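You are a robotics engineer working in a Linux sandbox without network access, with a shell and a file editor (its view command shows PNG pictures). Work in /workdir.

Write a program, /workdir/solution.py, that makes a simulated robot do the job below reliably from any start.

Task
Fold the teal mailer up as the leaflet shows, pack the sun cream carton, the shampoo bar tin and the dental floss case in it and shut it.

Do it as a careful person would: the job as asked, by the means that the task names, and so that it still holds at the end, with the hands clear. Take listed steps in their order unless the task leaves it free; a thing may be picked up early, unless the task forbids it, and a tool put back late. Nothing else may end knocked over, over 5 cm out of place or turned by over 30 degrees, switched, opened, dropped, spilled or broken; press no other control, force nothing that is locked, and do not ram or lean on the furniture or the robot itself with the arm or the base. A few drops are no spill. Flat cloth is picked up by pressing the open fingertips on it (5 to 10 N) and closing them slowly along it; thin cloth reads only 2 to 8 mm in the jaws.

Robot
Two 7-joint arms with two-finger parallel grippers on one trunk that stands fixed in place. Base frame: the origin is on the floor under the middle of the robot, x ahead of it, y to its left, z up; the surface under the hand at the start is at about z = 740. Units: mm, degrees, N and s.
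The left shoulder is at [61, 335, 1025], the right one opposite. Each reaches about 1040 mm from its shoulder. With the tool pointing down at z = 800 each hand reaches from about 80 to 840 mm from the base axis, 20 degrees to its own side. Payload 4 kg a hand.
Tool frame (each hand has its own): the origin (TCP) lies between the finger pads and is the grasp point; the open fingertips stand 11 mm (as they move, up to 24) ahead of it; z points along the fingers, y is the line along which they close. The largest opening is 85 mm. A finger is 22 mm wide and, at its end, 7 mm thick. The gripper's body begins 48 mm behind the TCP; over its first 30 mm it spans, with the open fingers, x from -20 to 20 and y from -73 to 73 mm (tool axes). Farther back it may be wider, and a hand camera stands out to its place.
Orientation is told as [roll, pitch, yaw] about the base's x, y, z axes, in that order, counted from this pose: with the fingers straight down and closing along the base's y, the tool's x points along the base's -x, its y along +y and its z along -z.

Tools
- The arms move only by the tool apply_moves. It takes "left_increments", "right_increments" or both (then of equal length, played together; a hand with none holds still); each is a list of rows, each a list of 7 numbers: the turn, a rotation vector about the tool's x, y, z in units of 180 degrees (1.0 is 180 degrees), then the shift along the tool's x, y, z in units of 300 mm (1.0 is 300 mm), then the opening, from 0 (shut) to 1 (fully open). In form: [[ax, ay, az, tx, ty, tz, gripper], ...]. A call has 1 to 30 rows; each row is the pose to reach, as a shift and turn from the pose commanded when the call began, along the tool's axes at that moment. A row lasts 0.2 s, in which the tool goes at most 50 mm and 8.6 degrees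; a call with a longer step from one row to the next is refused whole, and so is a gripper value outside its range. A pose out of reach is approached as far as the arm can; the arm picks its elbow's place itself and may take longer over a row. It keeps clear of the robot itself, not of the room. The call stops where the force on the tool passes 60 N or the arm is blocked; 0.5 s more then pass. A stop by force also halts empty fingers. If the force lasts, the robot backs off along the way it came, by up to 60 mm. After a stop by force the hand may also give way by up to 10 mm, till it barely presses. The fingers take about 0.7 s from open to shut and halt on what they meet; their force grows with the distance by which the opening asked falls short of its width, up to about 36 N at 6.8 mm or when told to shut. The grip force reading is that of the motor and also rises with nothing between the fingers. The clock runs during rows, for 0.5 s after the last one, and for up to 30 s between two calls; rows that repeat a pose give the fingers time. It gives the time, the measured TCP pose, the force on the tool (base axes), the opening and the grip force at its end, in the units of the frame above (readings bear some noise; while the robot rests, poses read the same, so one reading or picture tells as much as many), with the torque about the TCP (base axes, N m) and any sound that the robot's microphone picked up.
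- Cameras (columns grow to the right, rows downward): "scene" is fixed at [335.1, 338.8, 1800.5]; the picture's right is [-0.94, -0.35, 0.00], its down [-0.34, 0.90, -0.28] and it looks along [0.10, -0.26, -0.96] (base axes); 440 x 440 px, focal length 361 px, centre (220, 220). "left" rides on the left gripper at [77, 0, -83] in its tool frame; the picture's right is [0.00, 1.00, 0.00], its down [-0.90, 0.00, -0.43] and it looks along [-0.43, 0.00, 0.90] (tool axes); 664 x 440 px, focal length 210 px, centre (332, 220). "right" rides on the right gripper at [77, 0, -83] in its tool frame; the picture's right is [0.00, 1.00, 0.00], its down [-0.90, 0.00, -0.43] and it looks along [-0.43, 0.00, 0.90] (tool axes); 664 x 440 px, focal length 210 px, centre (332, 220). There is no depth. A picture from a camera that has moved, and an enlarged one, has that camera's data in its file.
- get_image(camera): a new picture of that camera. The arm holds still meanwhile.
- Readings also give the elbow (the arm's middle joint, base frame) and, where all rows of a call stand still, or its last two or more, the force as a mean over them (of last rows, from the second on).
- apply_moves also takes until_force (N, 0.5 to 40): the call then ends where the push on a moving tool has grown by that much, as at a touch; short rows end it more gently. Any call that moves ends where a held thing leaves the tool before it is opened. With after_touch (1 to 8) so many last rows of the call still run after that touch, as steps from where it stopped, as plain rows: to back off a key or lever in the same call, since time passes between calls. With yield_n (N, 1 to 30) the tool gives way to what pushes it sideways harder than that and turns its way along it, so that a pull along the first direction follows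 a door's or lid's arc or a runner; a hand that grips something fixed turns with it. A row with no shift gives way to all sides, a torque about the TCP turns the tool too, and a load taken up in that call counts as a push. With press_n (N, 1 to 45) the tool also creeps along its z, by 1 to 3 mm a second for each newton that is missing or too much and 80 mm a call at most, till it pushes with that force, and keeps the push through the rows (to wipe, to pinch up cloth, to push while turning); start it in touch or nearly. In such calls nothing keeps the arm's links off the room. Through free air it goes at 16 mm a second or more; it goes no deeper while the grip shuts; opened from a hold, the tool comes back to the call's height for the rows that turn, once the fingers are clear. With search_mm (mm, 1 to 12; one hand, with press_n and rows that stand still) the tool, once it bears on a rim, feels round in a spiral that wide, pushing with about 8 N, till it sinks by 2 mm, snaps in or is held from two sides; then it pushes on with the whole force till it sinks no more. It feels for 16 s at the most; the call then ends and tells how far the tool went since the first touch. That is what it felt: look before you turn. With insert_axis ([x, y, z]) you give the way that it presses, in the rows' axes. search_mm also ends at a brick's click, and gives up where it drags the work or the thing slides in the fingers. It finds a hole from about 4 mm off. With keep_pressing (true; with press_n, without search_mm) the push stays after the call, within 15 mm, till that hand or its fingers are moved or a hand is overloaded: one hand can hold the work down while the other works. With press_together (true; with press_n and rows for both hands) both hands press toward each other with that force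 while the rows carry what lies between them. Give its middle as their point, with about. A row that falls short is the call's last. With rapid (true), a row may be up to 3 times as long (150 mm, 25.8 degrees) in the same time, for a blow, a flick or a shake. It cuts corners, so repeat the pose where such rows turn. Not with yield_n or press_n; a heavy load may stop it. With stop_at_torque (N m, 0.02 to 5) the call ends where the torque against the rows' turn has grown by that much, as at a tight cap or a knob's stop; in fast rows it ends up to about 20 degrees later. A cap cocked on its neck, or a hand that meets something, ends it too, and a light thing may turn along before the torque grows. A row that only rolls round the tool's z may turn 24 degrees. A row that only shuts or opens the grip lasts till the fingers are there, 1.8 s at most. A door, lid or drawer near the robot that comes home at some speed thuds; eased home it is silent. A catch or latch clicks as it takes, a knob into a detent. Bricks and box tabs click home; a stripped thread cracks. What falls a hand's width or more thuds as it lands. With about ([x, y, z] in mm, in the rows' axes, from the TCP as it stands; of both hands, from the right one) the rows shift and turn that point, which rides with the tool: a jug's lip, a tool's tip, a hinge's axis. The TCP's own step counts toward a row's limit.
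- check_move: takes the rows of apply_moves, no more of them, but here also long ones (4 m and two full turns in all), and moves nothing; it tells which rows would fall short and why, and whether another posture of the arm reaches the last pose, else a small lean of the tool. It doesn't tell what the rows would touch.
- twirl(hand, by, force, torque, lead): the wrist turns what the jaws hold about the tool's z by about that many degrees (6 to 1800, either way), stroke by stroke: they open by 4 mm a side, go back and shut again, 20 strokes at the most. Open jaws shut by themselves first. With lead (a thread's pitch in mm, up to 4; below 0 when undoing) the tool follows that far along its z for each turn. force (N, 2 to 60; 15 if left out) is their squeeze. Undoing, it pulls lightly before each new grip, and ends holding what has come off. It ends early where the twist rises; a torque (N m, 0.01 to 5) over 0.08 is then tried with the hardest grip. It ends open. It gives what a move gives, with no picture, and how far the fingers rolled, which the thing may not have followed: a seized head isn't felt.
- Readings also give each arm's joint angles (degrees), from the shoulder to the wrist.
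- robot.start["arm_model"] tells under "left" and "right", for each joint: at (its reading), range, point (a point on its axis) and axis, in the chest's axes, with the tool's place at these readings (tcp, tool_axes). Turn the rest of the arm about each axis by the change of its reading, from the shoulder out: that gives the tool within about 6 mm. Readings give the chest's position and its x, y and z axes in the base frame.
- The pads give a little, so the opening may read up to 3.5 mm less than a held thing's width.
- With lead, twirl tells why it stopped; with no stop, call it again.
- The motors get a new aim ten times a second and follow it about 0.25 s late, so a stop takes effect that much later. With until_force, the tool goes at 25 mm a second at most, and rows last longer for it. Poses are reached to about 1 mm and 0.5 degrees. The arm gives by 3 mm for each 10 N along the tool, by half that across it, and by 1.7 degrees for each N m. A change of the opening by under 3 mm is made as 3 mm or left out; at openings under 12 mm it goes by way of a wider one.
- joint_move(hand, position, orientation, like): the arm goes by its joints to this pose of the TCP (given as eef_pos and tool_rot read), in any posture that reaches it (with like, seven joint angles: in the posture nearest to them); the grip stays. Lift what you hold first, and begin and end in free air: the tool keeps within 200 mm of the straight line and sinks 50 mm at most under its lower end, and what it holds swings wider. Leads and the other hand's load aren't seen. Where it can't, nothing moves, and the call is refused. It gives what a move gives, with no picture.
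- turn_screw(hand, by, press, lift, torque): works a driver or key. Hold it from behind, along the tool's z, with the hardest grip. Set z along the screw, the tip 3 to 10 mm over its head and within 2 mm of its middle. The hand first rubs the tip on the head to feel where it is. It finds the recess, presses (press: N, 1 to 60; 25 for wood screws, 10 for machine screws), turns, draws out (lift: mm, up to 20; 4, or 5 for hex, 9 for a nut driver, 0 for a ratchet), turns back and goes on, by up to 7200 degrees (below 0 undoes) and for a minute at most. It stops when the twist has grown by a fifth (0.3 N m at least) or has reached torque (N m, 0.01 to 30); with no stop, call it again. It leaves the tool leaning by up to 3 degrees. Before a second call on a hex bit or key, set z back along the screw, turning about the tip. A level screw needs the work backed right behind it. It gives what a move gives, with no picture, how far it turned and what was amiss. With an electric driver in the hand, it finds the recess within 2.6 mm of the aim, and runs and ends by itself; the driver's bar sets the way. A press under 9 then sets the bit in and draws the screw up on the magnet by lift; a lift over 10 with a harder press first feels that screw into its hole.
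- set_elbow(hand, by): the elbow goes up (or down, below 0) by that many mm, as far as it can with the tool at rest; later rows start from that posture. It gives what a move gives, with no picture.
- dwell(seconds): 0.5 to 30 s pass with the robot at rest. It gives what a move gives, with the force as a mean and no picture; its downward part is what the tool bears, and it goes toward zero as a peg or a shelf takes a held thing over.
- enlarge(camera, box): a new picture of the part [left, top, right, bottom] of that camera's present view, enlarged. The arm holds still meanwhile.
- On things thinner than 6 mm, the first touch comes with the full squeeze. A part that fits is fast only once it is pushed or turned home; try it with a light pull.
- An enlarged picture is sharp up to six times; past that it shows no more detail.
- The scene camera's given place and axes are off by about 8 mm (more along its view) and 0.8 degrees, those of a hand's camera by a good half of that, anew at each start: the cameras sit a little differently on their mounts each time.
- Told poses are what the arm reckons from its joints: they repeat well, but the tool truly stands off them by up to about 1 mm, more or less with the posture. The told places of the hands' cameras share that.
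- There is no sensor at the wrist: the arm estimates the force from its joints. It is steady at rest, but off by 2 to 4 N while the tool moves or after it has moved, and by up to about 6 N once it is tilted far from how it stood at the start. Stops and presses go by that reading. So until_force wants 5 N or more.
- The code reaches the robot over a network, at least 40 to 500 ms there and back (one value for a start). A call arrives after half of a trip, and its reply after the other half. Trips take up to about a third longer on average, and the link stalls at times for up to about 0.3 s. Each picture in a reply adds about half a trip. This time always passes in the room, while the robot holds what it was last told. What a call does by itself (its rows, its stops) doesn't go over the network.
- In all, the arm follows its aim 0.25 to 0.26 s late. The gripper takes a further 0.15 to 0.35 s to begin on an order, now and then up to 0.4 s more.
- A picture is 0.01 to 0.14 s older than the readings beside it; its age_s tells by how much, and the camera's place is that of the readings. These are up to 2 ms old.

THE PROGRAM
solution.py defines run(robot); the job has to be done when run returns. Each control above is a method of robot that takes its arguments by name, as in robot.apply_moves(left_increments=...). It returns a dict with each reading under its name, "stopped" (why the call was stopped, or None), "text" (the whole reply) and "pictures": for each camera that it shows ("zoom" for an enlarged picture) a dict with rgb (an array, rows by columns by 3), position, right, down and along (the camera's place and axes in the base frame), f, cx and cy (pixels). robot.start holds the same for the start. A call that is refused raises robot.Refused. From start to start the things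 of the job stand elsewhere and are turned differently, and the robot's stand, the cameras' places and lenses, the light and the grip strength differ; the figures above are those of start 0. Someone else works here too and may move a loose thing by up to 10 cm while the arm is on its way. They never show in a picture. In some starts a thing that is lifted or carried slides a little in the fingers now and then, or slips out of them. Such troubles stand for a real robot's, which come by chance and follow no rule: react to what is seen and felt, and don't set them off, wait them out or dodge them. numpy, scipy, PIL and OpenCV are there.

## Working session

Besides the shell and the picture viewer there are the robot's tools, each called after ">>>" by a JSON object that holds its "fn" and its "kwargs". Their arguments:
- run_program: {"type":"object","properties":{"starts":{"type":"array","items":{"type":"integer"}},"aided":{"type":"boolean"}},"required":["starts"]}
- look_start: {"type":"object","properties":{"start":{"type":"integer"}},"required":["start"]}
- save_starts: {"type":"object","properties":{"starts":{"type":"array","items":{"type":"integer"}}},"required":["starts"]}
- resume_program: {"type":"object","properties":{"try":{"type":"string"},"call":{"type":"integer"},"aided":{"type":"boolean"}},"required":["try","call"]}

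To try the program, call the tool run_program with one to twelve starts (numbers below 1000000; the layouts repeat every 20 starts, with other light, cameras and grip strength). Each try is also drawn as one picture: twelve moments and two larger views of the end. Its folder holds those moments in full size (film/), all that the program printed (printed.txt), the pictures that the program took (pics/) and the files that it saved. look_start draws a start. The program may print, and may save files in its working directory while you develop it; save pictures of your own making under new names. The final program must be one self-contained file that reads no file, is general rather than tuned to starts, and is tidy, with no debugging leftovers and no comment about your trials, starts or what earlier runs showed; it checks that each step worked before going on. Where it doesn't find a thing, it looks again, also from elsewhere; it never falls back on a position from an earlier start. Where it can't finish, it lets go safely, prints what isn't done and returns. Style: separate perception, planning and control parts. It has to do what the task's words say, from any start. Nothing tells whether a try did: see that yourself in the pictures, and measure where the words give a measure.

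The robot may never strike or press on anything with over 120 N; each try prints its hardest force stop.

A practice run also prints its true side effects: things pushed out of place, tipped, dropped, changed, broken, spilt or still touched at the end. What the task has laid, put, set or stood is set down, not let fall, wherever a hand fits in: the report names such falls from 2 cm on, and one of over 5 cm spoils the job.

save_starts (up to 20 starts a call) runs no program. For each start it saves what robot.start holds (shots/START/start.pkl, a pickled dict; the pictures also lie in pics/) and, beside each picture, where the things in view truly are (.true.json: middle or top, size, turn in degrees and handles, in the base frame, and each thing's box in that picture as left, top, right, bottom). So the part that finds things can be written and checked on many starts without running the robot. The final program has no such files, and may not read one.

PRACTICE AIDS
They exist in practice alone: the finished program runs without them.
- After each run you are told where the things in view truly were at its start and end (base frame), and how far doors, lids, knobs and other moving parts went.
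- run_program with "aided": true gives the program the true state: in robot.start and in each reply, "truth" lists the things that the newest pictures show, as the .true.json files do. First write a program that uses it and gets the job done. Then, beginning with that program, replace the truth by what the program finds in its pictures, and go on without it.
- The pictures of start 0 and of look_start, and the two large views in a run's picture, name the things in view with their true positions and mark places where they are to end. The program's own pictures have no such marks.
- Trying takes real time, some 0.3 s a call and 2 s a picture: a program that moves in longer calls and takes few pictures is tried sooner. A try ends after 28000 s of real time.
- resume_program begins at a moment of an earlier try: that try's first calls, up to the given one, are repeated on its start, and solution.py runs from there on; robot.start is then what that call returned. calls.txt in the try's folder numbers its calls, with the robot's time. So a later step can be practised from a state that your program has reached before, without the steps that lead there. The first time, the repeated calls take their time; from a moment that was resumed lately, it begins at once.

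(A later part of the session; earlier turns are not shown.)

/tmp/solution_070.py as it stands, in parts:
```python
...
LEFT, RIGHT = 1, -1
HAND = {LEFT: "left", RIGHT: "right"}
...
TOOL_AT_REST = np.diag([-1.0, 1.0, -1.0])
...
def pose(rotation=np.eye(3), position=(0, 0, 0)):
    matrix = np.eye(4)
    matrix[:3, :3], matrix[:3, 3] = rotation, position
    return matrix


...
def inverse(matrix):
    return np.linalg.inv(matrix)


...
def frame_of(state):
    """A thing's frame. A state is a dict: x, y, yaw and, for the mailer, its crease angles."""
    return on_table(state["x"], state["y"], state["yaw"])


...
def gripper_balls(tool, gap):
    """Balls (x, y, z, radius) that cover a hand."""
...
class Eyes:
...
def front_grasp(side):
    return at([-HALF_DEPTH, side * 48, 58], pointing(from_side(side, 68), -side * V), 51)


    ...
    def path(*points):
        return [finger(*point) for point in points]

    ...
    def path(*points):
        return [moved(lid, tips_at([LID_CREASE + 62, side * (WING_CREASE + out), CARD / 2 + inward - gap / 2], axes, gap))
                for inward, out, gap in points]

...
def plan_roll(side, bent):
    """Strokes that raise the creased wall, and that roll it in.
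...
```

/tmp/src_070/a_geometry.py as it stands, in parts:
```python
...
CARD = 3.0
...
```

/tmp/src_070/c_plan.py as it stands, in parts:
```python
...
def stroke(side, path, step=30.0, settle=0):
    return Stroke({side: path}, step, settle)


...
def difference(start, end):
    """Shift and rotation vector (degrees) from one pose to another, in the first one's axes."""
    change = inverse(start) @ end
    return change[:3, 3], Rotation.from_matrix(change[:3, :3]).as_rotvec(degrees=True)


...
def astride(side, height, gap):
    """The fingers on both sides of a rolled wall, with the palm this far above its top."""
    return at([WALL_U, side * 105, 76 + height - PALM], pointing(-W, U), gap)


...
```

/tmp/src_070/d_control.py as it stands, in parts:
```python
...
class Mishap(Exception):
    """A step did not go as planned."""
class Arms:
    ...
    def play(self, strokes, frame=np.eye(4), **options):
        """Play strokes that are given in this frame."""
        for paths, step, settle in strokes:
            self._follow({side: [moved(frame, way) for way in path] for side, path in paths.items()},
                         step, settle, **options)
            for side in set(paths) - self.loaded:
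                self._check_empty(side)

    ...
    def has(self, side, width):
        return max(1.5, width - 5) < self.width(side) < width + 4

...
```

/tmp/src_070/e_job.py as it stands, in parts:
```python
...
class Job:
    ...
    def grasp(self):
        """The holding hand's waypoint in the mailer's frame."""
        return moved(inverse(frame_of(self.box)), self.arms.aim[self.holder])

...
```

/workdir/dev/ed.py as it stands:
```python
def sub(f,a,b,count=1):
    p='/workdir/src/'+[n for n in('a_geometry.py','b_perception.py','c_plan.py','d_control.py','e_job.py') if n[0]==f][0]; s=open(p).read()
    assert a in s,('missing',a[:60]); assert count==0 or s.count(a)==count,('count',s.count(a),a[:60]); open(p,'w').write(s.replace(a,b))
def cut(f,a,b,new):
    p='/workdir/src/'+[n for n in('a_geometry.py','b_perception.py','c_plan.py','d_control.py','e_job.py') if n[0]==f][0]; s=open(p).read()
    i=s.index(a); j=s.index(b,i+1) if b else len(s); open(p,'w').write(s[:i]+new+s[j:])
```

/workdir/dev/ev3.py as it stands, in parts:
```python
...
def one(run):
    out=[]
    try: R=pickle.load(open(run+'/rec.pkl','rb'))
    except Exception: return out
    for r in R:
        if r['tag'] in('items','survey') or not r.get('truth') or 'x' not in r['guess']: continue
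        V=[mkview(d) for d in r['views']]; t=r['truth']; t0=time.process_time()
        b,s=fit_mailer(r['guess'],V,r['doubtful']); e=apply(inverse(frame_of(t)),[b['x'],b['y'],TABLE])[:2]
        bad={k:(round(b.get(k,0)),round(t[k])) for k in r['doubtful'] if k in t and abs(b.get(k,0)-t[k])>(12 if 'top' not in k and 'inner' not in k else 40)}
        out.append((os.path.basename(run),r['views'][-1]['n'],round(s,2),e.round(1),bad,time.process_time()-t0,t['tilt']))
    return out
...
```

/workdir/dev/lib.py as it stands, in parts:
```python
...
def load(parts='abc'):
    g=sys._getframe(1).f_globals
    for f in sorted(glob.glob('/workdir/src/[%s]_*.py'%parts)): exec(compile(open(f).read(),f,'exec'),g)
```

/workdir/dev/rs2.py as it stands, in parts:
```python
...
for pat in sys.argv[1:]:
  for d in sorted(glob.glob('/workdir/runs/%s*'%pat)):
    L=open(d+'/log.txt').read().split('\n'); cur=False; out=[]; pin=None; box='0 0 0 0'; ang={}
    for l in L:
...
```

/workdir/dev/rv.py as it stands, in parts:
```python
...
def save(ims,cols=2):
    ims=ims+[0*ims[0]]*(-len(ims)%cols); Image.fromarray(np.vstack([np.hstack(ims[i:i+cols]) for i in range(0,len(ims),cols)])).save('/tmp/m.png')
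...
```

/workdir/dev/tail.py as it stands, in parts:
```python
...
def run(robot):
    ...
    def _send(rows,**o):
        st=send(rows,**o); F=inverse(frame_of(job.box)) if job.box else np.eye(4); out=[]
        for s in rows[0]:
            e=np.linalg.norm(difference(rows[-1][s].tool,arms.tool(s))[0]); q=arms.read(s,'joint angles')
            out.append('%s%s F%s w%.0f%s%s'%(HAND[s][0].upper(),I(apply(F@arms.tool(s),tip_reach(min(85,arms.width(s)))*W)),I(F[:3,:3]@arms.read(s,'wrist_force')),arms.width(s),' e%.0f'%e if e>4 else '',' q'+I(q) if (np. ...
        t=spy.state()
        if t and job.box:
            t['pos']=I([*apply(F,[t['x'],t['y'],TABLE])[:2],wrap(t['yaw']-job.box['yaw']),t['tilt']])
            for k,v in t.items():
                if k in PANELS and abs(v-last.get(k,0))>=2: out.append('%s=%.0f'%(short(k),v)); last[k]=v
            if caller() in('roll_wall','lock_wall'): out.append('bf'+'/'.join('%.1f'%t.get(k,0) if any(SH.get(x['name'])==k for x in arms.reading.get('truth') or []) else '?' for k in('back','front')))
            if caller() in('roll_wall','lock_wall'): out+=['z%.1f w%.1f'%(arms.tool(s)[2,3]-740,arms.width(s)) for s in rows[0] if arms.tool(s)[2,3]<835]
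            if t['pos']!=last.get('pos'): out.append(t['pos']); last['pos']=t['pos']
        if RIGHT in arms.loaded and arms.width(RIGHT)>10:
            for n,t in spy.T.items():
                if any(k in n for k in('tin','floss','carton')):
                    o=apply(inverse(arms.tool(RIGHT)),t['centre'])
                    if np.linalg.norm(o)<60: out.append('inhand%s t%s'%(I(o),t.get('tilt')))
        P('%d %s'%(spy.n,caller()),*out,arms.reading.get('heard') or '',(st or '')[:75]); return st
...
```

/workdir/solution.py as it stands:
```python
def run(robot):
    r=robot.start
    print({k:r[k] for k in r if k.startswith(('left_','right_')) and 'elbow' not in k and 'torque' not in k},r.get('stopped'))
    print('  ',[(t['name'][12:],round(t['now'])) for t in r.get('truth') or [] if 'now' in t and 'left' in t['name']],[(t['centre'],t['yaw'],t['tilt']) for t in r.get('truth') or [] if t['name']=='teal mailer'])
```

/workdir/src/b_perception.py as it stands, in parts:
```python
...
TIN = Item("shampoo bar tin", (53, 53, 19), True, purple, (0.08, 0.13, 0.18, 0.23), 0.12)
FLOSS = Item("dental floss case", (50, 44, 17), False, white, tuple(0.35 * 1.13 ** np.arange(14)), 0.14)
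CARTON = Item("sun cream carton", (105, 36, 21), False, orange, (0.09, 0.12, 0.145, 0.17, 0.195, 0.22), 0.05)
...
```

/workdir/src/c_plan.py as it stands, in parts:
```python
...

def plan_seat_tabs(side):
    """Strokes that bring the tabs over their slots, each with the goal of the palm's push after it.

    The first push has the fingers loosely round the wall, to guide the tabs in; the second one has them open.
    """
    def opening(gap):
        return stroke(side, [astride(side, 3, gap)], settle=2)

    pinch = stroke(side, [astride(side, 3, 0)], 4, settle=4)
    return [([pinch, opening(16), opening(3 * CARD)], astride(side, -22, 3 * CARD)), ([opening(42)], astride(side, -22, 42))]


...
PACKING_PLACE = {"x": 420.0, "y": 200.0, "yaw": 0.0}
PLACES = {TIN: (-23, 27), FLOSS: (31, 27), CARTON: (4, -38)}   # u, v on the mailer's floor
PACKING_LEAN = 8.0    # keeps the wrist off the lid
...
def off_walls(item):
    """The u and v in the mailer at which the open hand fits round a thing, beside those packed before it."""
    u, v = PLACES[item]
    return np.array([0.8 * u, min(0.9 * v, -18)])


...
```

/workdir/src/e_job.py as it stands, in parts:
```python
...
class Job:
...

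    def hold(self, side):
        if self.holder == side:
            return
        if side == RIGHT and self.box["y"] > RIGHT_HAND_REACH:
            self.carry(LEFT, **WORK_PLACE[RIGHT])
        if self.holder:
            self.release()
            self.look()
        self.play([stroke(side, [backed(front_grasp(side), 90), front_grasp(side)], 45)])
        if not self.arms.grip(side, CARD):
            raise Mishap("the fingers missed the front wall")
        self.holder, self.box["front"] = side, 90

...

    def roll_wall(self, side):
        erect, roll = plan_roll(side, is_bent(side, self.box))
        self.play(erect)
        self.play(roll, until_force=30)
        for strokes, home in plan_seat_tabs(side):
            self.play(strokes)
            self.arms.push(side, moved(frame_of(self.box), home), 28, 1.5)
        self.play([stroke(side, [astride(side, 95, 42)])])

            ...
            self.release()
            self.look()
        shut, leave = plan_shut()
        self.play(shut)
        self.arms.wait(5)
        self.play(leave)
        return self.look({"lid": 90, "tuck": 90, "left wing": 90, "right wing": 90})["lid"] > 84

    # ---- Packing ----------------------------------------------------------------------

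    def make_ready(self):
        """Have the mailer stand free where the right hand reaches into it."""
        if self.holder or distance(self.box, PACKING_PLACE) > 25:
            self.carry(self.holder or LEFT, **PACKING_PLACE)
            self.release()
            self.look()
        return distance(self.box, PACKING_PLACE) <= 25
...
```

>>> {"fn": "resume_program", "kwargs": {"try": "070_start59", "call": 158, "aided": true}}

```text
start 59: the program ran to its end; ended at 334 s after 0 calls; force stops 0; side effects: post box front is still touched; post box left side is still touched; post box left inner is still touched; picture: runs/076_start59/film.png
truly, at the start (base frame, mm): teal mailer middle [391.0, 73.0, 741.0], turned -109.0 degrees; sun cream carton middle [428.0, -271.0, 756.0], turned -96.0 degrees; teal mailer inside top [395.0, 71.0, 743.0], turned -109.0 degrees; shampoo bar tin middle [508.0, -272.0, 755.0], turned -107.0 degrees; dental floss case middle [589.0, -305.0, 754.0], turned -93.0 degrees; teal mailer back wall middle [489.0, 40.0, 741.0], turned to -0.0 degrees (shut 90.0, open 0.0); toiletry board middle [511.0, -284.0, 745.0], turned -99.0 degrees; teal mailer left back ear middle [531.0, 168.0, 741.0], turned to 0.0 degrees (shut 90.0, open 0.0); teal mailer lid middle [585.0, 8.0, 741.0], turned to 0.0 degrees (shut 90.0, open 0.0); teal mailer right back ear middle [445.0, -88.0, 741.0], turned to 0.0 degrees (shut 90.0, open 0.0); teal mailer left outer wall middle [438.0, 210.0, 741.0], turned to 0.0 degrees (shut 90.0, open 0.0); teal mailer right outer wall middle [345.0, -65.0, 741.0], turned to 0.0 degrees (shut 90.0, open 0.0); teal mailer front wall middle [294.0, 106.0, 741.0], turned to 0.0 degrees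 (shut 90.0, open 0.0); teal mailer left lid wing middle [626.0, 125.0, 741.0], turned to 0.0 degrees (shut 90.0, open 0.0); teal mailer right lid wing middle [546.0, -111.0, 741.0], turned to 0.0 degrees (shut 90.0, open 0.0); teal mailer left wall top middle [450.0, 248.0, 741.0], turned to 0.0 degrees (shut 90.0, open 0.0)
truly, at the end (base frame, mm): teal mailer middle [440.0, 220.0, 750.0], turned -90.0 degrees; sun cream carton middle [430.0, -270.0, 756.0], turned -97.0 degrees; teal mailer inside top [444.0, 220.0, 751.0], turned -90.0 degrees; shampoo bar tin middle [511.0, -272.0, 755.0], turned -108.0 degrees; teal mailer left inner wall middle [441.0, 312.0, 781.0], turned to 60.6 degrees (shut 90.0, open 0.0); teal mailer left outer wall middle [441.0, 331.0, 778.0], turned to 90.3 degrees (shut 90.0, open 0.0); teal mailer left front ear middle [404.0, 328.0, 777.0], turned to 90.0 degrees (shut 90.0, open 0.0); teal mailer front wall middle [373.0, 223.0, 786.0], turned to 89.2 degrees (shut 90.0, open 0.0); teal mailer left wall top middle [441.0, 330.0, 814.0], turned to 99.7 degrees (shut 90.0, open 0.0); teal mailer left back ear middle [478.0, 327.0, 778.0], turned to 90.0 degrees (shut 90.0, open 0.0); teal mailer right inner wall middle [440.0, 122.0, 795.0], turned to 88.9 degrees (shut 90.0, open 0.0); teal mailer right wall top middle [440.0, 121.0, 831.0], turned to 90.6 degrees (shut 90.0, open 0.0); teal mailer back wall middle [508.0, 223.0, 786.0], turned to 88.4 degrees (shut 90.0, open 0.0); teal mailer right back ear middle [477.0, 118.0, 794.0], turned to 89.6 degrees (shut 90.0, open 0.0); teal mailer left lid wing middle [535.0, 354.0, 873.0], turned to 0.6 degrees (shut 90.0, open 0.0); teal mailer lid middle [534.0, 230.0, 882.0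], turned to -21.2 degrees (shut 90.0, open 0.0)
truly, parts that move: teal mailer back wall turns from 90 (shut) to 0 (open) degrees: -0 at the start, -0 to 88.4 on the way, 88.4 at the end; teal mailer left back ear turns from 90 (shut) to 0 (open) degrees: 0 at the start, 0 to 90.1 on the way, 90 at the end; teal mailer lid turns from 90 (shut) to 0 (open) degrees: 0 at the start, -21.2 to 0 on the way, -21.2 at the end; teal mailer right back ear turns from 90 (shut) to 0 (open) degrees: 0 at the start, 0 to 89.6 on the way, 89.6 at the end; teal mailer left outer wall turns from 90 (shut) to 0 (open) degrees: 0 at the start, 0 to 90.3 on the way, 90.3 at the end; teal mailer right outer wall turns from 90 (shut) to 0 (open) degrees: 0 at the start, 0 to 0 on the way, 0 at the end; teal mailer front wall turns from 90 (shut) to 0 (open) degrees: 0 at the start, 0 to 89.2 on the way, 89.2 at the end; teal mailer left lid wing turns from 90 (shut) to 0 (open) degrees: 0 at the start, 0 to 0.6 on the way, 0.6 at the end
{'left_eef_pos': [425.7, 315.3, 780.8], 'left_tool_rot': [4.7, 0.1, -178.6], 'left_wrist_force': [-3.1, 9.9, 20.5], 'left_width': 52.4, 'left_finger_force': 15.6, 'left_joint angles': [-6.6, 34.1, -6.4, 121.4, -2.6, 24.6, 2.2], 'right_eef_pos': [373.4, 187.6, 796.6], 'right_tool_rot': [0.3, 21.0, -90.0], 'right_wrist_force': [-0.2, -7.9, -1.5], 'right_width': 2.7, 'right_finger_force': 29.3, 'right_joint angles': [41.3, 47.7, -18.4, 91.5, 2.3, 25.3, 36.1]} None
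   [('left inner wall', 61), ('left outer wall', 90), ('left front ear', 90), ('left wall top', 100), ('left back ear', 90), ('left lid wing', 1)] [([440.0, 220.0, 750.0], -90.0, 4)]
```

```bash
cd /workdir/dev; cp /tmp/solution_070.py /workdir/solution.py; cat > /tmp/q.py <<'E'
import sys,glob,pickle,numpy as np
sys.path.insert(0,'/workdir')
from solution import *
def tool(p,r): return pose(Rotation.from_euler('xyz',r,degrees=True).as_matrix()@TOOL_AT_REST,p)
def gapof(a,b):
    return (np.linalg.norm(a[:,None,:3]-b[None,:,:3],axis=2)-a[:,None,3]-b[None,:,3]).min()
print('59@157',gapof(gripper_balls(tool([426.4,312,813],[9.4,0,-178.1]),54.3),gripper_balls(tool([371.8,186.4,793.4],[-.4,20.2,-90.6]),3)))
print('59@158',gapof(gripper_balls(tool([425.7,315.3,780.8],[4.7,.1,-178.6]),52.4),gripper_balls(tool([373.4,187.6,796.6],[.3,21,-90]),3)))
e,r=plan_roll(LEFT,False)
for s in e+r:
    print([round(gapof(gripper_balls(*w),gripper_balls(front_grasp(RIGHT).tool,3))) for w in s.paths[LEFT]])
from collections import defaultdict
D=defaultdict(list)
for d in sorted(glob.glob('/workdir/runs/06[0-4]_*')):
    try: R=pickle.load(open(d+'/rec.pkl','rb'))
    except Exception as x: continue
    for r in R:
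        if r.get('holder') and 'x' in r['fit']:
            h=r['holder']; a=r['aim'][list(HAND).index(h)]
            g=inverse(frame_of(r['fit']))@a
            D[r['tag'],h].append((*(g[:3,3]-front_grasp(h).tool[:3,3]),d[-11:]))
for k,v in D.items():
    a=np.array([x[:3] for x in v]); print(k,len(v),'mean',a.mean(0).round(1),'min',a.min(0).round(1),'max',a.max(0).round(1),[x[3] for x in v if np.hypot(*x[:2])>6])
E
python3 /tmp/q.py
```

```text
59@157 30.563638960249833
59@158 46.08441793366444
[281, 290, 238]
[230, 202, 172, 144, 116]
[88, 73]
[62, 55, 49, 47]
[53, 68]
[67]
('look', -1) 121 mean [-0.4  0.3  0. ] min [-4.9 -3.7 -0. ] max [3.8 3.7 0. ] []
('look', 1) 38 mean [-1.3 -0.5  0. ] min [-5.2 -3.1 -0. ] max [1.7 1.9 0. ] []
```

```bash
cd /workdir; cp runs/076_start59/solution.py solution.py
```

```text
(no output)
```

>>> {"fn": "resume_program", "kwargs": {"try": "070_start59", "call": 152, "aided": true}}

```text
start 59: the program ran to its end; ended at 320 s after 0 calls; force stops 0; side effects: post box front is still touched; picture: runs/077_start59/film.png
truly, at the start (base frame, mm): teal mailer middle [391.0, 73.0, 741.0], turned -109.0 degrees; sun cream carton middle [428.0, -271.0, 756.0], turned -96.0 degrees; teal mailer inside top [395.0, 71.0, 743.0], turned -109.0 degrees; shampoo bar tin middle [508.0, -272.0, 755.0], turned -107.0 degrees; dental floss case middle [589.0, -305.0, 754.0], turned -93.0 degrees; teal mailer back wall middle [489.0, 40.0, 741.0], turned to -0.0 degrees (shut 90.0, open 0.0); toiletry board middle [511.0, -284.0, 745.0], turned -99.0 degrees; teal mailer left back ear middle [531.0, 168.0, 741.0], turned to 0.0 degrees (shut 90.0, open 0.0); teal mailer lid middle [585.0, 8.0, 741.0],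 turned to 0.0 degrees (shut 90.0, open 0.0); teal mailer right back ear middle [445.0, -88.0, 741.0], turned to 0.0 degrees (shut 90.0, open 0.0); teal mailer left outer wall middle [438.0, 210.0, 741.0], turned to 0.0 degrees (shut 90.0, open 0.0); teal mailer right outer wall middle [345.0, -65.0, 741.0], turned to 0.0 degrees (shut 90.0, open 0.0); teal mailer front wall middle [294.0, 106.0, 741.0], turned to 0.0 degrees (shut 90.0, open 0.0); teal mailer left lid wing middle [626.0, 125.0, 741.0], turned to 0.0 degrees (shut 90.0, open 0.0); teal mailer right lid wing middle [546.0, -111.0, 741.0], turned to 0.0 degrees (shut 90.0, open 0.0); teal mailer left wall top middle [450.0, 248.0, 741.0], turned to 0.0 degrees (shut 90.0, open 0.0)
truly, at the end (base frame, mm): teal mailer middle [439.0, 232.0, 759.0], turned -90.0 degrees; sun cream carton middle [430.0, -270.0, 756.0], turned -97.0 degrees; teal mailer inside top [443.0, 232.0, 760.0], turned -90.0 degrees; shampoo bar tin middle [511.0, -272.0, 755.0], turned -108.0 degrees; dental floss case middle [591.0, -306.0, 754.0], turned -94.0 degrees; teal mailer front wall middle [372.0, 226.0, 795.0], turned to 89.7 degrees (shut 90.0, open 0.0); teal mailer right front ear middle [402.0, 122.0, 778.0], turned to 89.6 degrees (shut 90.0, open 0.0); teal mailer right inner wall middle [439.0, 126.0, 780.0], turned to 88.8 degrees (shut 90.0, open 0.0); teal mailer right outer wall middle [439.0, 119.0, 778.0], turned to 89.6 degrees (shut 90.0, open 0.0); teal mailer right wall top middle [439.0, 117.0, 815.0], turned to 90.6 degrees (shut 90.0, open 0.0); teal mailer right back ear middle [476.0, 122.0, 778.0], turned to 89.6 degrees (shut 90.0, open 0.0); teal mailer back wall middle [507.0, 226.0, 794.0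], turned to 88.4 degrees (shut 90.0, open 0.0); teal mailer left front ear middle [402.0, 332.0, 810.0], turned to 86.4 degrees (shut 90.0, open 0.0); teal mailer left inner wall middle [439.0, 425.0, 853.0], turned to 1.3 degrees (shut 90.0, open 0.0); teal mailer left back ear middle [477.0, 333.0, 811.0], turned to 84.8 degrees (shut 90.0, open 0.0); teal mailer left wall top middle [439.0, 396.0, 826.0], turned to 1.3 degrees (shut 90.0, open 0.0)
truly, parts that move: teal mailer back wall turns from 90 (shut) to 0 (open) degrees: -0 at the start, -0 to 140.3 on the way, 88.4 at the end; teal mailer left back ear turns from 90 (shut) to 0 (open) degrees: 0 at the start, -8.8 to 160.3 on the way, 84.8 at the end; teal mailer lid turns from 90 (shut) to 0 (open) degrees: 0 at the start, -43.6 to 25.9 on the way, -21.2 at the end; teal mailer right back ear turns from 90 (shut) to 0 (open) degrees: 0 at the start, -0.7 to 158.7 on the way, 89.6 at the end; teal mailer left outer wall turns from 90 (shut) to 0 (open) degrees: 0 at the start, 0 to 72.9 on the way, 72.9 at the end; teal mailer right outer wall turns from 90 (shut) to 0 (open) degrees: 0 at the start, -1 to 90.3 on the way, 89.6 at the end; teal mailer front wall turns from 90 (shut) to 0 (open) degrees: 0 at the start, 0 to 143 on the way, 89.7 at the end; teal mailer left lid wing turns from 90 (shut) to 0 (open) degrees: 0 at the start, -0.4 to 10.3 on the way, 0.6 at the end
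{'left_eef_pos': [438.0, 490.9, 979.8], 'left_tool_rot': [-0.5, 50.1, 89.5], 'left_wrist_force': [-0.4, 0.2, 1.1], 'left_width': 84.7, 'left_finger_force': 0.1, 'left_joint angles': [-74.1, 54.8, -57.2, 78.0, -1.9, 88.6, 113.2], 'right_eef_pos': [372.3, 192.5, 798.3], 'right_tool_rot': [-0.1, 21.9, -90.0], 'right_wrist_force': [-0.5, 1.3, 1.6], 'right_width': 2.7, 'right_finger_force': 29.3, 'right_joint angles': [40.7, 47.9, -19.3, 91.3, 1.9, 25.0, 36.6]} None
   [('left front ear', 86), ('left inner wall', 1), ('left back ear', 85), ('left wall top', 1)] [([439.0, 232.0, 759.0], -90.0, 9)]
```

```bash
cd /workdir; cp /tmp/solution_070.py solution.py; cd runs/070_start59; ls pics | grep png | tr '\n' ' '; python3 - <<'E'
from PIL import Image, ImageDraw
import glob,json
ps=[p for p in sorted(glob.glob('pics/*left.png')) if 140<int(p[5:8])<180]
print(ps)
im=Image.new('RGB',(500*len(ps),400))
for i,p in enumerate(ps):
    f=Image.open(p).convert('RGB').crop((207,50,457,250)).resize((500,400),Image.LANCZOS)
    ImageDraw.Draw(f).text((4,4),p,fill=(255,0,0)); print(json.load(open(p[:-3]+'json'))['position'])
    im.paste(f,(i*500,0))
im.save('/tmp/a.png')
E
```

```text
000_left.png 000_right.png 000_scene.png 005_left.png 008_left.png 010_left.png 013_right.png 016_right.png 018_right.png 022_left.png 023_right.png 033_left.png 034_right.png 047_left.png 048_right.png 063_left.png 064_right.png 071_left.png 089_left.png 103_left.png 107_left.png 111_left.png 112_right.png 129_right.png 138_right.png 143_left.png 144_right.png 171_left.png 172_right.png 178_left.png 187_left.png 206_left.png 207_right.png 224_left.png 226_left.png 231_left.png 232_right.png 234_right.png 236_right.png 238_right.png 248_left.png 249_right.png 251_right.png 253_right.png 259_left.png 267_right.png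 269_right.png 271_right.png 282_left.png 283_right.png 285_right.png 287_right.png 289_right.png 291_right.png 293_right.png 300_left.png 307_right.png 309_right.png 311_right.png 318_left.png 325_right.png 327_left.png 328_right.png 339_right.png 349_left.png 350_right.png 361_left.png 362_right.png 368_left.png 372_left.png 373_right.png 397_left.png 398_right.png ['pics/143_left.png', 'pics/171_left.png', 'pics/178_left.png']
[441.7, 566.1, 1092.8]
[440.7, 566.3, 1094.6]
[440.1, 504.6, 1092.6]
```

```bash
cd /workdir/runs; for d in 0[3-6]*_start*; do [ -f $d/log.txt ] && grep -q "inj\|DROP" $d/solution.py && continue; [ -f $d/log.txt ] && grep -H -B1 "^!! Could not pack" $d/log.txt | grep -v "^--" | sed -E 's/\/log.txt//' | cut -c1-190; done | grep -v "^070" | tail -50; cat 070_start5[79]/printed.txt 070_start61/printed.txt; cat /workdir/dev/inj4.py /workdir/dev/dr.py /workdir/dev/ed.py
```

```text
042_start15-176 pick R[156 -473 26] F[-1 2 3] w74 e10  stopped in row 6 (right hand): the force on the tool changed by as much as 
042_start15:!! Could not pack the shampoo bar tin: the fingers missed it
042_start16-195 pack R[31 -260 71] F[-1 1 0] w44 [-99 159 -5 0] inhand[-1 0 19] t0  
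042_start16:!! Could not pack the dental floss case: something is in its way
042_start16-215 pack R[29 -5 83] F[0 0 -2] w50 e255 inhand[3 0 17] t1  
042_start16:!! Could not pack the dental floss case: something is in its way
042_start16-246 pack R[27 1 75] F[0 0 -1] w50 e261 inhand[1 1 17] t1  
042_start16:!! Could not pack the dental floss case: something is in its way
042_start16-264 pack R[26 3 64] F[-1 0 -1] w50 e262 inhand[1 0 17] t1  
042_start16:!! Could not pack the dental floss case: something is in its way
042_start16-282 pack R[25 5 57] F[-1 0 -1] w50 e265 inhand[-1 0 18] t1  
042_start16:!! Could not pack the dental floss case: something is in its way
042_start16-300 pack R[26 5 56] F[-2 0 -1] w50 e265 inhand[-1 0 17] t1  
042_start16:!! Could not pack the dental floss case: something is in its way
042_start18-203 pick R[55 -344 28] F[-1 0 2] w56 e14  stopped in row 6 (right hand): the force on the tool changed by as much as 
042_start18:!! Could not pack the sun cream carton: the fingers missed it
042_start9-176 pick R[90 -365 25] F[0 0 4] w74 e9  stopped in row 6 (right hand): the force on the tool changed by as much as 
042_start9:!! Could not pack the shampoo bar tin: the fingers missed it
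043_start16-195 pick R[170 -263 8] F[-1 1 0] w0  
043_start16:!! Could not pack the dental floss case: the fingers missed it
043_start16-212 travel R[87 -298 42] F[0 0 -1] w9 e67  stopped in row 6 (right hand): the held thing left the tool; the commanded 
043_start16:!! Could not pack the dental floss case: stopped in row 6 (right hand): the held thing left the tool; the commanded pose is now the measured one
043_start27-214 travel R[-5 -274 43] F[-1 0 0] w19 e16  stopped in row 10 (right hand): the held thing left the tool; the commanded
043_start27:!! Could not pack the sun cream carton: stopped in row 10 (right hand): the held thing left the tool; the commanded pose is now the measured one
043_start29-194 pick R[0 -353 7] F[2 2 1] w0  
043_start29:!! Could not pack the dental floss case: the fingers missed it
047_start30-182 pack R[-23 -188 96] F[0 -2 0] w0 e215  stopped in row 1 (right hand): the held thing left the tool; the commanded 
047_start30:!! Could not pack the shampoo bar tin: stopped in row 1 (right hand): the held thing left the tool; the commanded pose is now the measured one
047_start31-195 travel R[36 -266 42] F[0 -1 -1] w0 e8  stopped in row 10 (right hand): the held thing left the tool; the commanded
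047_start31:!! Could not pack the dental floss case: stopped in row 10 (right hand): the held thing left the tool; the commanded pose is now the measured one
047_start32-193 pick R[169 -384 24] F[0 0 0] w70 e9  stopped in row 6 (right hand): the force on the tool changed by as much as 
047_start32:!! Could not pack the dental floss case: the fingers missed it
047_start34-180 travel R[-23 -261 42] F[-2 1 1] w32 inhand[3 1 56] t0  stopped in row 8 (right hand): the held thing left the tool; the commanded 
047_start34:!! Could not pack the shampoo bar tin: stopped in row 8 (right hand): the held thing left the tool; the commanded pose is now the measured one
047_start34-216 pick R[129 -379 7] F[0 1 2] w0  
047_start34:!! Could not pack the dental floss case: the fingers missed it
047_start34-250 travel R[3 -261 44] F[0 0 -1] w24  stopped in row 10 (right hand): the held thing left the tool; the commanded
047_start34:!! Could not pack the sun cream carton: stopped in row 10 (right hand): the held thing left the tool; the commanded pose is now the measured one
047_start36-198 pack R[32 -191 97] F[-1 -2 0] w13  stopped in row 3 (right hand): the held thing left the tool; the commanded 
047_start36:!! Could not pack the dental floss case: stopped in row 3 (right hand): the held thing left the tool; the commanded pose is now the measured one
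064_start42-174 pick R[139 -411 7] F[-1 -1 5] w0  
064_start42:!! Could not pack the shampoo bar tin: the fingers missed it
064_start43-192 pick R[91 -390 7] F[0 -2 1] w0  
064_start43:!! Could not pack the dental floss case: the fingers missed it
064_start48-193 pick R[64 -308 27] F[1 -1 2] w74 e10  stopped in row 6 (right hand): the force on the tool changed by as much as 
064_start48:!! Could not pack the shampoo bar tin: the fingers missed it
064_start49-215 pick R[166 -357 28] F[0 0 3] w56 e14  stopped in row 6 (right hand): the force on the tool changed by as much as 
064_start49:!! Could not pack the sun cream carton: the fingers missed it
064_start51-207 pick R[10 -405 27] F[-4 0 2] w56 e13  stopped in row 6 (right hand): the force on the tool changed by as much as 
064_start51:!! Could not pack the sun cream carton: the fingers missed it
Could not pack the sun cream carton: stopped in row 6 (right hand): the held thing left the tool; the commanded pose is now the measured one
The mailer is folded, packed and shut.
Could not lock the left wall: something is caught in the left fingers
Could not pack the shampoo bar tin: stopped in row 2 (right hand): the held thing left the tool; the commanded pose is now the measured one
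Could not pack the dental floss case: stopped in row 12 (right hand): the held thing left the tool; the commanded pose is now the measured one
The mailer is folded, packed and shut.
Could not pack the dental floss case: the fingers missed it
The mailer is folded, packed and shut.
_push0=Arms.push; _pack0=Job.pack; _cur={}
def _pack1(self,item):
    _cur['item']=item; _cur['job']=self; return _pack0(self,item)
Job.pack=_pack1
def _push1(self,side,way,newtons,step):
    item=_cur.get('item')
    if newtons==10 and item is not None and DROPS.get(item.name[:5]) is not None:
        v=DROPS.pop(item.name[:5]); job=_cur['job']
        self.go(RIGHT,moved(shift(0,v-PLACES[item][1],0),self.aim[RIGHT]))
        self.let_go(RIGHT,self.width(RIGHT)+12); self.wait(1.0); self.loaded.add(RIGHT)
        self.aim[RIGHT]=opened(self.aim[RIGHT],0); self._send([{RIGHT:self.aim[RIGHT]}]*3)
        raise Mishap('injected drop')
    return _push0(self,side,way,newtons,step)
Arms.push=_push1
DROPS={'shamp':-92,'denta':-82,'sun c':-101}
def sub(f,a,b,count=1):
    p='/workdir/src/'+[n for n in('a_geometry.py','b_perception.py','c_plan.py','d_control.py','e_job.py') if n[0]==f][0]; s=open(p).read()
    assert a in s,('missing',a[:60]); assert count==0 or s.count(a)==count,('count',s.count(a),a[:60]); open(p,'w').write(s.replace(a,b))
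def cut(f,a,b,new):
    p='/workdir/src/'+[n for n in('a_geometry.py','b_perception.py','c_plan.py','d_control.py','e_job.py') if n[0]==f][0]; s=open(p).read()
    i=s.index(a); j=s.index(b,i+1) if b else len(s); open(p,'w').write(s[:i]+new+s[j:])
```

```bash
cd /workdir/dev; cat > /tmp/e.py <<'E'
from ed import *
cut('c','def plan_seat_tabs(side):','# ---- Packing','''def plan_pinch(side):
    """Squeeze the rolled wall flat, which brings its tabs up to their slots."""
    return [stroke(side, [astride(side, 3, 0)], 4, settle=4)]


def plan_ease(side, *gaps):
    return [stroke(side, [astride(side, 3, gap)], settle=2) for gap in gaps]


def plan_seat_tabs(side):
    """For each of the palm's two pushes on the wall's top: the strokes before it, and its goal.

    The first push has the fingers loosely round the wall, to guide the tabs in; the second one has them open.
    """
    return [(plan_ease(side, *gaps), astride(side, -22, gaps[-1])) for gaps in ((16, 3 * CARD), (42,))]


''')
sub('c','PLACES = {TIN: (-23, 27), FLOSS: (31, 27), CARTON: (4, -38)}','PLACES = {CARTON: (4, 38), TIN: (-23, -27), FLOSS: (31, -27)}')
sub('c','return np.array([0.8 * u, min(0.9 * v, -18)])','return 0.85 * np.array([u, min(v, 0)])')
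sub('e','''    def hold(self, side):
        if self.holder == side:
            return
''','''    def slipped(self):
        """Whether the mailer has slid or turned in the holding hand."""
        return np.linalg.norm(difference(self.grasp().tool, front_grasp(self.holder).tool)[0]) > 9

    def hold(self, side):
        if self.holder == side and not self.slipped():
            return
''')
sub('e','''    def roll_wall(self, side):
''','''    def pinch_wall(self, side):
        """Squeeze the rolled wall flat. Where its tabs bind, ease off and squeeze again."""
        for _ in range(3):
            self.arms.loaded.add(side)
            self.play(plan_pinch(side))
            self.arms.loaded.discard(side)
            if self.arms.has(side, 3 * CARD):
                return
            self.play(plan_ease(side, 30))
        raise Mishap("its tabs bind")

    def roll_wall(self, side):
''')
sub('e','''        self.play(roll, until_force=30)
''','''        self.play(roll, until_force=30)
        self.pinch_wall(side)
''')
E
PYTHONPATH=. python3 /tmp/e.py; sed -i "s/if caller() in('roll_wall','lock_wall')/if caller() in('roll_wall','lock_wall','pinch_wall')/g" tail.py; python3 mk.py; grep -n "def covers_card" -A16 ../src/b_perception.py; awk '/^== shut/{c=1} c' ../runs/064_start48/log.txt | cut -c1-200
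```

```text
11:51:26 1775 lines
385:def covers_card(seen, view):
386-    """Whether something hides the teal card at this place; unlike its colour, that shows through glare."""
387-    points = outline_points(seen._replace(size=(0.7 * seen.size[0], 0.7 * seen.size[1], seen.size[2])))
388-    return sample(view.teal, view.project(points)[None]).mean() < 0.45
389-
390-
391-class Eyes:
392-    """Takes pictures with the hands' cameras and keeps their calibration."""
393-
394-    def __init__(self, arms):
395-        self.arms = arms
396-        self.mounts = {side: np.zeros(6) for side in HAND}
397-
398-    def view(self, side):
399-        balls = []
400-        for arm in HAND:
401-            tool = self.arms.tool(arm)
== shut the lid call 287 t=510 edge 262
288 hold R[-68 -40 38] F[1 1 0] w51 [-2 1 0 0]  
289 hold R[-68 -39 34] F[1 0 0] w3  
290 park L[22 182 233] F[-1 0 0] w85  
291 carry R[60 -128 34] F[0 1 0] w3 [20 -61 90 0]  
292 LOOK fit_ 1: s0.92 err[-0.8 0.5 0.4] 0.1s
293 release R[-66 -41 36] F[1 0 0] w42 [1 0 0 0]  
294 release R[-65 -75 119] F[1 0 -1] w42  
295 park R[-242 2 232] F[2 -1 -1] w85  
297 LOOK fit_ 2: s0.90 err[-0.9 0.6 0.4] 0.1s
298 shut L[112 -1 85] F[0 2 2] w82 R[-77 -1 50] F[1 -3 0] w60 [1 -1 0 0]  
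299 shut R[-71 -1 50] F[2 -2 -1] w60  
300 shut L[85 -1 87] F[1 2 2] w82 L=-11 [0 -1 1 0]  
301 shut L[65 -1 87] F[2 1 3] w82 L=8 [0 0 1 0]  
302 shut L[58 -1 85] F[3 0 3] w83 L=21 [-1 -1 1 0]  
303 shut L[54 -2 81] F[3 1 5] w83 L=34 [-2 -1 1 0]  
304 shut L[48 -2 77] F[2 0 4] w80 L=49  
305 shut L[46 -2 76] F[2 -1 4] w77 [-1 -1 1 0]  
306 shut R[-85 0 154] F[3 0 1] w60 [-3 -1 1 0]  
307 shut R[-78 -1 135] F[2 0 1] w60 L=52 T=76  
308 shut R[-66 0 121] F[1 0 3] w60 T=93 [-1 -1 1 0]  
309 shut R[-52 -1 113] F[-1 -1 3] w60 L=54 T=108 [2 -1 1 0]  
310 shut L[46 -2 75] F[3 1 2] w78 R[-54 -1 97] F[-1 0 4] w61 L=62 [4 -1 1 0]  
311 shut L[45 -2 72] F[4 1 2] w76 R[-54 -1 95] F[-1 0 3] w61  
312 shut L[43 -2 73] F[4 1 7] w74 R[-59 -1 93] F[3 -1 0] w60 L=65 T=104 [3 -1 1 0]  
313 shut R[-127 0 141] F[4 -1 0] w60 [2 -1 1 0]  
314 shut L[40 -1 61] F[1 0 4] w66 L=88 T=92 [0 0 1 0]  
315 shut L[41 -1 60] F[0 2 8] w65 L=91 T=89  
317 shut L[87 -1 149] F[0 2 0] w66  
318 park L[242 -2 234] F[0 1 1] w85  
319 park R[-242 2 233] F[3 -3 0] w85  
321 LOOK fit_ 2: s0.91 err[-0.3 -1.0 0.1] L=90/91 T=87/89 lG=90/89 rG=90/89 0.3s
!! The mailer is folded, packed and shut.
== end t=564 rI=89 B=91 lO=90 F=89 lBE=90 lFE=90 lW=93 rW=91 rO=90 lI=87 lG=89 L=91 rBE=90 rFE=90 rG=89 T=89 sun c[4 -41 13] shamp[-19 27 12] denta[34 25 11]
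```

>>> {"fn": "run_program", "kwargs": {"starts": [52,56,59], "aided": true}}

```text
start 52: the program ran to its end; ended at 530 s after 288 calls; force stops 0; side effects: none; picture: runs/078_start52/film.png
truly, at the start (base frame, mm): teal mailer middle [455.0, 180.0, 741.0], turned -68.0 degrees; sun cream carton middle [427.0, -193.0, 756.0], turned -80.0 degrees; teal mailer inside top [459.0, 181.0, 743.0], turned -68.0 degrees; shampoo bar tin middle [505.0, -171.0, 755.0], turned -91.0 degrees; dental floss case middle [592.0, -181.0, 754.0], turned -77.0 degrees; teal mailer back wall middle [551.0, 219.0, 741.0], turned to -0.0 degrees (shut 90.0, open 0.0); teal mailer left back ear middle [498.0, 343.0, 741.0], turned to 0.0 degrees (shut 90.0, open 0.0); teal mailer left outer wall middle [400.0, 314.0, 741.0], turned to 0.0 degrees (shut 90.0, open 0.0); teal mailer right back ear middle [601.0, 93.0, 741.0], turned to 0.0 degrees (shut 90.0, open 0.0); teal mailer lid middle [644.0, 258.0, 741.0], turned to 0.0 degrees (shut 90.0, open 0.0); toiletry board middle [511.0, -183.0, 745.0], turned -83.0 degrees; teal mailer front wall middle [360.0, 140.0, 741.0], turned to 0.0 degrees (shut 90.0, open 0.0); teal mailer right outer wall middle [510.0, 46.0, 741.0], turned to 0.0 degrees (shut 90.0, open 0.0); teal mailer left wall top middle [385.0, 351.0, 741.0], turned to 0.0 degrees (shut 90.0, open 0.0); teal mailer left lid wing middle [597.0, 373.0, 741.0], turned to 0.0 degrees (shut 90.0, open 0.0); teal mailer right wall top middle [526.0, 9.0, 741.0], turned to 0.0 degrees (shut 90.0, open 0.0)
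truly, at the end (base frame, mm): toiletry board middle [511.0, -183.0, 745.0], turned -83.0 degrees; teal mailer back wall middle [449.0, 207.0, 778.0], turned to 91.0 degrees (shut 90.0, open 0.0); teal mailer front wall middle [450.0, 74.0, 778.0], turned to 89.3 degrees (shut 90.0, open 0.0); teal mailer tuck flap middle [450.0, 77.0, 777.0], turned to 88.7 degrees (shut 90.0, open 0.0); teal mailer lid middle [449.0, 141.0, 812.0], turned to 91.0 degrees (shut 90.0, open 0.0); teal mailer right wall top middle [554.0, 142.0, 815.0], turned to 90.1 degrees (shut 90.0, open 0.0); teal mailer left wall top middle [344.0, 140.0, 814.0], turned to 91.1 degrees (shut 90.0, open 0.0); teal mailer left lid wing middle [352.0, 141.0, 785.0], turned to 89.4 degrees (shut 90.0, open 0.0); teal mailer right inner wall middle [551.0, 142.0, 778.0], turned to 89.3 degrees (shut 90.0, open 0.0); teal mailer left inner wall middle [348.0, 140.0, 778.0], turned to 88.4 degrees (shut 90.0, open 0.0); teal mailer right outer wall middle [558.0, 142.0, 778.0], turned to 89.6 degrees (shut 90.0, open 0.0); teal mailer left outer wall middle [341.0, 140.0, 778.0], turned to 89.6 degrees (shut 90.0, open 0.0)
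truly, parts that move: teal mailer back wall turns from 90 (shut) to 0 (open) degrees: -0 at the start, -0 to 139 on the way, 91 at the end; teal mailer left back ear turns from 90 (shut) to 0 (open) degrees: 0 at the start, -6.6 to 159.9 on the way, 89.6 at the end; teal mailer left outer wall turns from 90 (shut) to 0 (open) degrees: 0 at the start, -0.1 to 90.3 on the way, 89.6 at the end; teal mailer right back ear turns from 90 (shut) to 0 (open) degrees: 0 at the start, -0.8 to 161.1 on the way, 89.6 at the end; teal mailer lid turns from 90 (shut) to 0 (open) degrees: 0 at the start, -41.1 to 91 on the way, 91 at the end; teal mailer front wall turns from 90 (shut) to 0 (open) degrees: 0 at the start, 0 to 139.5 on the way, 89.3 at the end; teal mailer right outer wall turns from 90 (shut) to 0 (open) degrees: 0 at the start, -0.1 to 90.3 on the way, 89.6 at the end; teal mailer left wall top turns from 90 (shut) to 0 (open) degrees: 0 at the start, 0 to 99.4 on the way, 91.1 at the end
The mailer is folded, packed and shut.

start 56: the program ran to its end; ended at 617 s after 297 calls; force stops 0; side effects: none; picture: runs/078_start56/film.png
truly, at the start (base frame, mm): teal mailer middle [391.0, 260.0, 741.0], turned -99.0 degrees; sun cream carton middle [580.0, -227.0, 756.0], turned 2.0 degrees; teal mailer inside top [395.0, 259.0, 743.0], turned -99.0 degrees; shampoo bar tin middle [570.0, -147.0, 755.0], turned -9.0 degrees; dental floss case middle [592.0, -62.0, 754.0], turned 5.0 degrees; teal mailer left back ear middle [513.0, 377.0, 741.0], turned to 0.0 degrees (shut 90.0, open 0.0); teal mailer left lid wing middle [614.0, 349.0, 741.0], turned to 0.0 degrees (shut 90.0, open 0.0); teal mailer back wall middle [493.0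, 243.0, 741.0], turned to -0.0 degrees (shut 90.0, open 0.0); teal mailer lid middle [593.0, 227.0, 741.0], turned to -0.0 degrees (shut 90.0, open 0.0); teal mailer left outer wall middle [415.0, 403.0, 741.0], turned to 0.0 degrees (shut 90.0, open 0.0); teal mailer left wall top middle [421.0, 442.0, 741.0], turned to 0.0 degrees (shut 90.0, open 0.0); teal mailer tuck flap middle [689.0, 211.0, 741.0], turned to -0.0 degrees (shut 90.0, open 0.0); teal mailer left inner wall middle [427.0, 481.0, 741.0], turned to 0.0 degrees (shut 90.0, open 0.0); teal mailer right lid wing middle [573.0, 104.0, 741.0], turned to 0.0 degrees (shut 90.0, open 0.0); teal mailer right back ear middle [469.0, 110.0, 741.0], turned to 0.0 degrees (shut 90.0, open 0.0); teal mailer left front ear middle [313.0, 410.0, 741.0], turned to -0.0 degrees (shut 90.0, open 0.0)
truly, at the end (base frame, mm): teal mailer back wall middle [450.0, 208.0, 778.0], turned to 91.0 degrees (shut 90.0, open 0.0); teal mailer front wall middle [451.0, 75.0, 778.0], turned to 89.3 degrees (shut 90.0, open 0.0); toiletry board middle [582.0, -142.0, 745.0], turned -1.0 degrees; teal mailer lid middle [450.0, 143.0, 812.0], turned to 91.0 degrees (shut 90.0, open 0.0); teal mailer left wall top middle [345.0, 142.0, 814.0], turned to 92.0 degrees (shut 90.0, open 0.0); teal mailer right wall top middle [556.0, 143.0, 815.0], turned to 89.7 degrees (shut 90.0, open 0.0); teal mailer left lid wing middle [354.0, 143.0, 785.0], turned to 91.0 degrees (shut 90.0, open 0.0); teal mailer left inner wall middle [349.0, 142.0, 778.0], turned to 87.4 degrees (shut 90.0, open 0.0); teal mailer right inner wall middle [552.0, 143.0, 779.0], turned to 89.8 degrees (shut 90.0, open 0.0); teal mailer left outer wall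 middle [342.0, 142.0, 778.0], turned to 89.6 degrees (shut 90.0, open 0.0); teal mailer right outer wall middle [559.0, 143.0, 778.0], turned to 89.6 degrees (shut 90.0, open 0.0)
truly, parts that move: teal mailer left back ear turns from 90 (shut) to 0 (open) degrees: 0 at the start, -2.3 to 159.3 on the way, 89.6 at the end; teal mailer left lid wing turns from 90 (shut) to 0 (open) degrees: 0 at the start, -0.1 to 164.9 on the way, 91 at the end; teal mailer back wall turns from 90 (shut) to 0 (open) degrees: -0 at the start, -0 to 136.1 on the way, 91 at the end; teal mailer lid turns from 90 (shut) to 0 (open) degrees: -0 at the start, -35 to 91 on the way, 91 at the end; teal mailer left outer wall turns from 90 (shut) to 0 (open) degrees: 0 at the start, 0 to 90.3 on the way, 89.6 at the end; teal mailer left wall top turns from 90 (shut) to 0 (open) degrees: 0 at the start, 0 to 99.5 on the way, 92 at the end; teal mailer tuck flap turns from 90 (shut) to 0 (open) degrees: -0 at the start, -0.1 to 110.2 on the way, 88.6 at the end; teal mailer left inner wall turns from 90 (shut) to 0 (open) degrees: 0 at the start, 0 to 108.4 on the way, 87.4 at the end
The mailer is folded, packed and shut.

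start 59: the program ran to its end; ended at 570 s after 288 calls; force stops 0; side effects: none; picture: runs/078_start59/film.png
truly, at the start (base frame, mm): teal mailer middle [391.0, 73.0, 741.0], turned -109.0 degrees; sun cream carton middle [428.0, -271.0, 756.0], turned -96.0 degrees; teal mailer inside top [395.0, 71.0, 743.0], turned -109.0 degrees; shampoo bar tin middle [508.0, -272.0, 755.0], turned -107.0 degrees; dental floss case middle [589.0, -305.0, 754.0], turned -93.0 degrees; teal mailer back wall middle [489.0, 40.0, 741.0], turned to -0.0 degrees (shut 90.0, open 0.0); toiletry board middle [511.0, -284.0, 745.0], turned -99.0 degrees; teal mailer left back ear middle [531.0, 168.0, 741.0], turned to 0.0 degrees (shut 90.0, open 0.0); teal mailer lid middle [585.0, 8.0, 741.0], turned to 0.0 degrees (shut 90.0, open 0.0); teal mailer right back ear middle [445.0, -88.0, 741.0], turned to 0.0 degrees (shut 90.0, open 0.0); teal mailer left outer wall middle [438.0, 210.0, 741.0], turned to 0.0 degrees (shut 90.0, open 0.0); teal mailer right outer wall middle [345.0, -65.0, 741.0], turned to 0.0 degrees (shut 90.0, open 0.0); teal mailer front wall middle [294.0, 106.0, 741.0], turned to 0.0 degrees (shut 90.0, open 0.0); teal mailer left lid wing middle [626.0, 125.0, 741.0], turned to 0.0 degrees (shut 90.0, open 0.0); teal mailer right lid wing middle [546.0, -111.0, 741.0], turned to 0.0 degrees (shut 90.0, open 0.0); teal mailer left wall top middle [450.0, 248.0, 741.0], turned to 0.0 degrees (shut 90.0, open 0.0)
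truly, at the end (base frame, mm): teal mailer back wall middle [446.0, 209.0, 778.0], turned to 91.0 degrees (shut 90.0, open 0.0); teal mailer front wall middle [448.0, 76.0, 778.0], turned to 89.3 degrees (shut 90.0, open 0.0); teal mailer lid middle [447.0, 143.0, 812.0], turned to 91.0 degrees (shut 90.0, open 0.0); toiletry board middle [512.0, -284.0, 745.0], turned -99.0 degrees; teal mailer right wall top middle [553.0, 144.0, 815.0], turned to 89.2 degrees (shut 90.0, open 0.0); teal mailer left wall top middle [342.0, 142.0, 814.0], turned to 91.7 degrees (shut 90.0, open 0.0); teal mailer right inner wall middle [549.0, 144.0, 779.0], turned to 90.3 degrees (shut 90.0, open 0.0); teal mailer right outer wall middle [556.0, 144.0, 778.0], turned to 89.6 degrees (shut 90.0, open 0.0); teal mailer left inner wall middle [346.0, 142.0, 778.0], turned to 87.7 degrees (shut 90.0, open 0.0); teal mailer left outer wall middle [339.0, 141.0, 778.0], turned to 89.6 degrees (shut 90.0, open 0.0)
truly, parts that move: teal mailer back wall turns from 90 (shut) to 0 (open) degrees: -0 at the start, -0 to 138 on the way, 91 at the end; teal mailer left back ear turns from 90 (shut) to 0 (open) degrees: 0 at the start, -5.1 to 159.2 on the way, 89.6 at the end; teal mailer lid turns from 90 (shut) to 0 (open) degrees: 0 at the start, -41.1 to 91 on the way, 91 at the end; teal mailer right back ear turns from 90 (shut) to 0 (open) degrees: 0 at the start, -0.8 to 160.1 on the way, 89.6 at the end; teal mailer left outer wall turns from 90 (shut) to 0 (open) degrees: 0 at the start, 0 to 90.3 on the way, 89.6 at the end; teal mailer right outer wall turns from 90 (shut) to 0 (open) degrees: 0 at the start, -0.1 to 90.3 on the way, 89.6 at the end; teal mailer front wall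 turns from 90 (shut) to 0 (open) degrees: 0 at the start, 0 to 142.4 on the way, 89.3 at the end; teal mailer left lid wing turns from 90 (shut) to 0 (open) degrees: 0 at the start, -0.4 to 168.3 on the way, 90.2 at the end
The mailer is folded, packed and shut.
```

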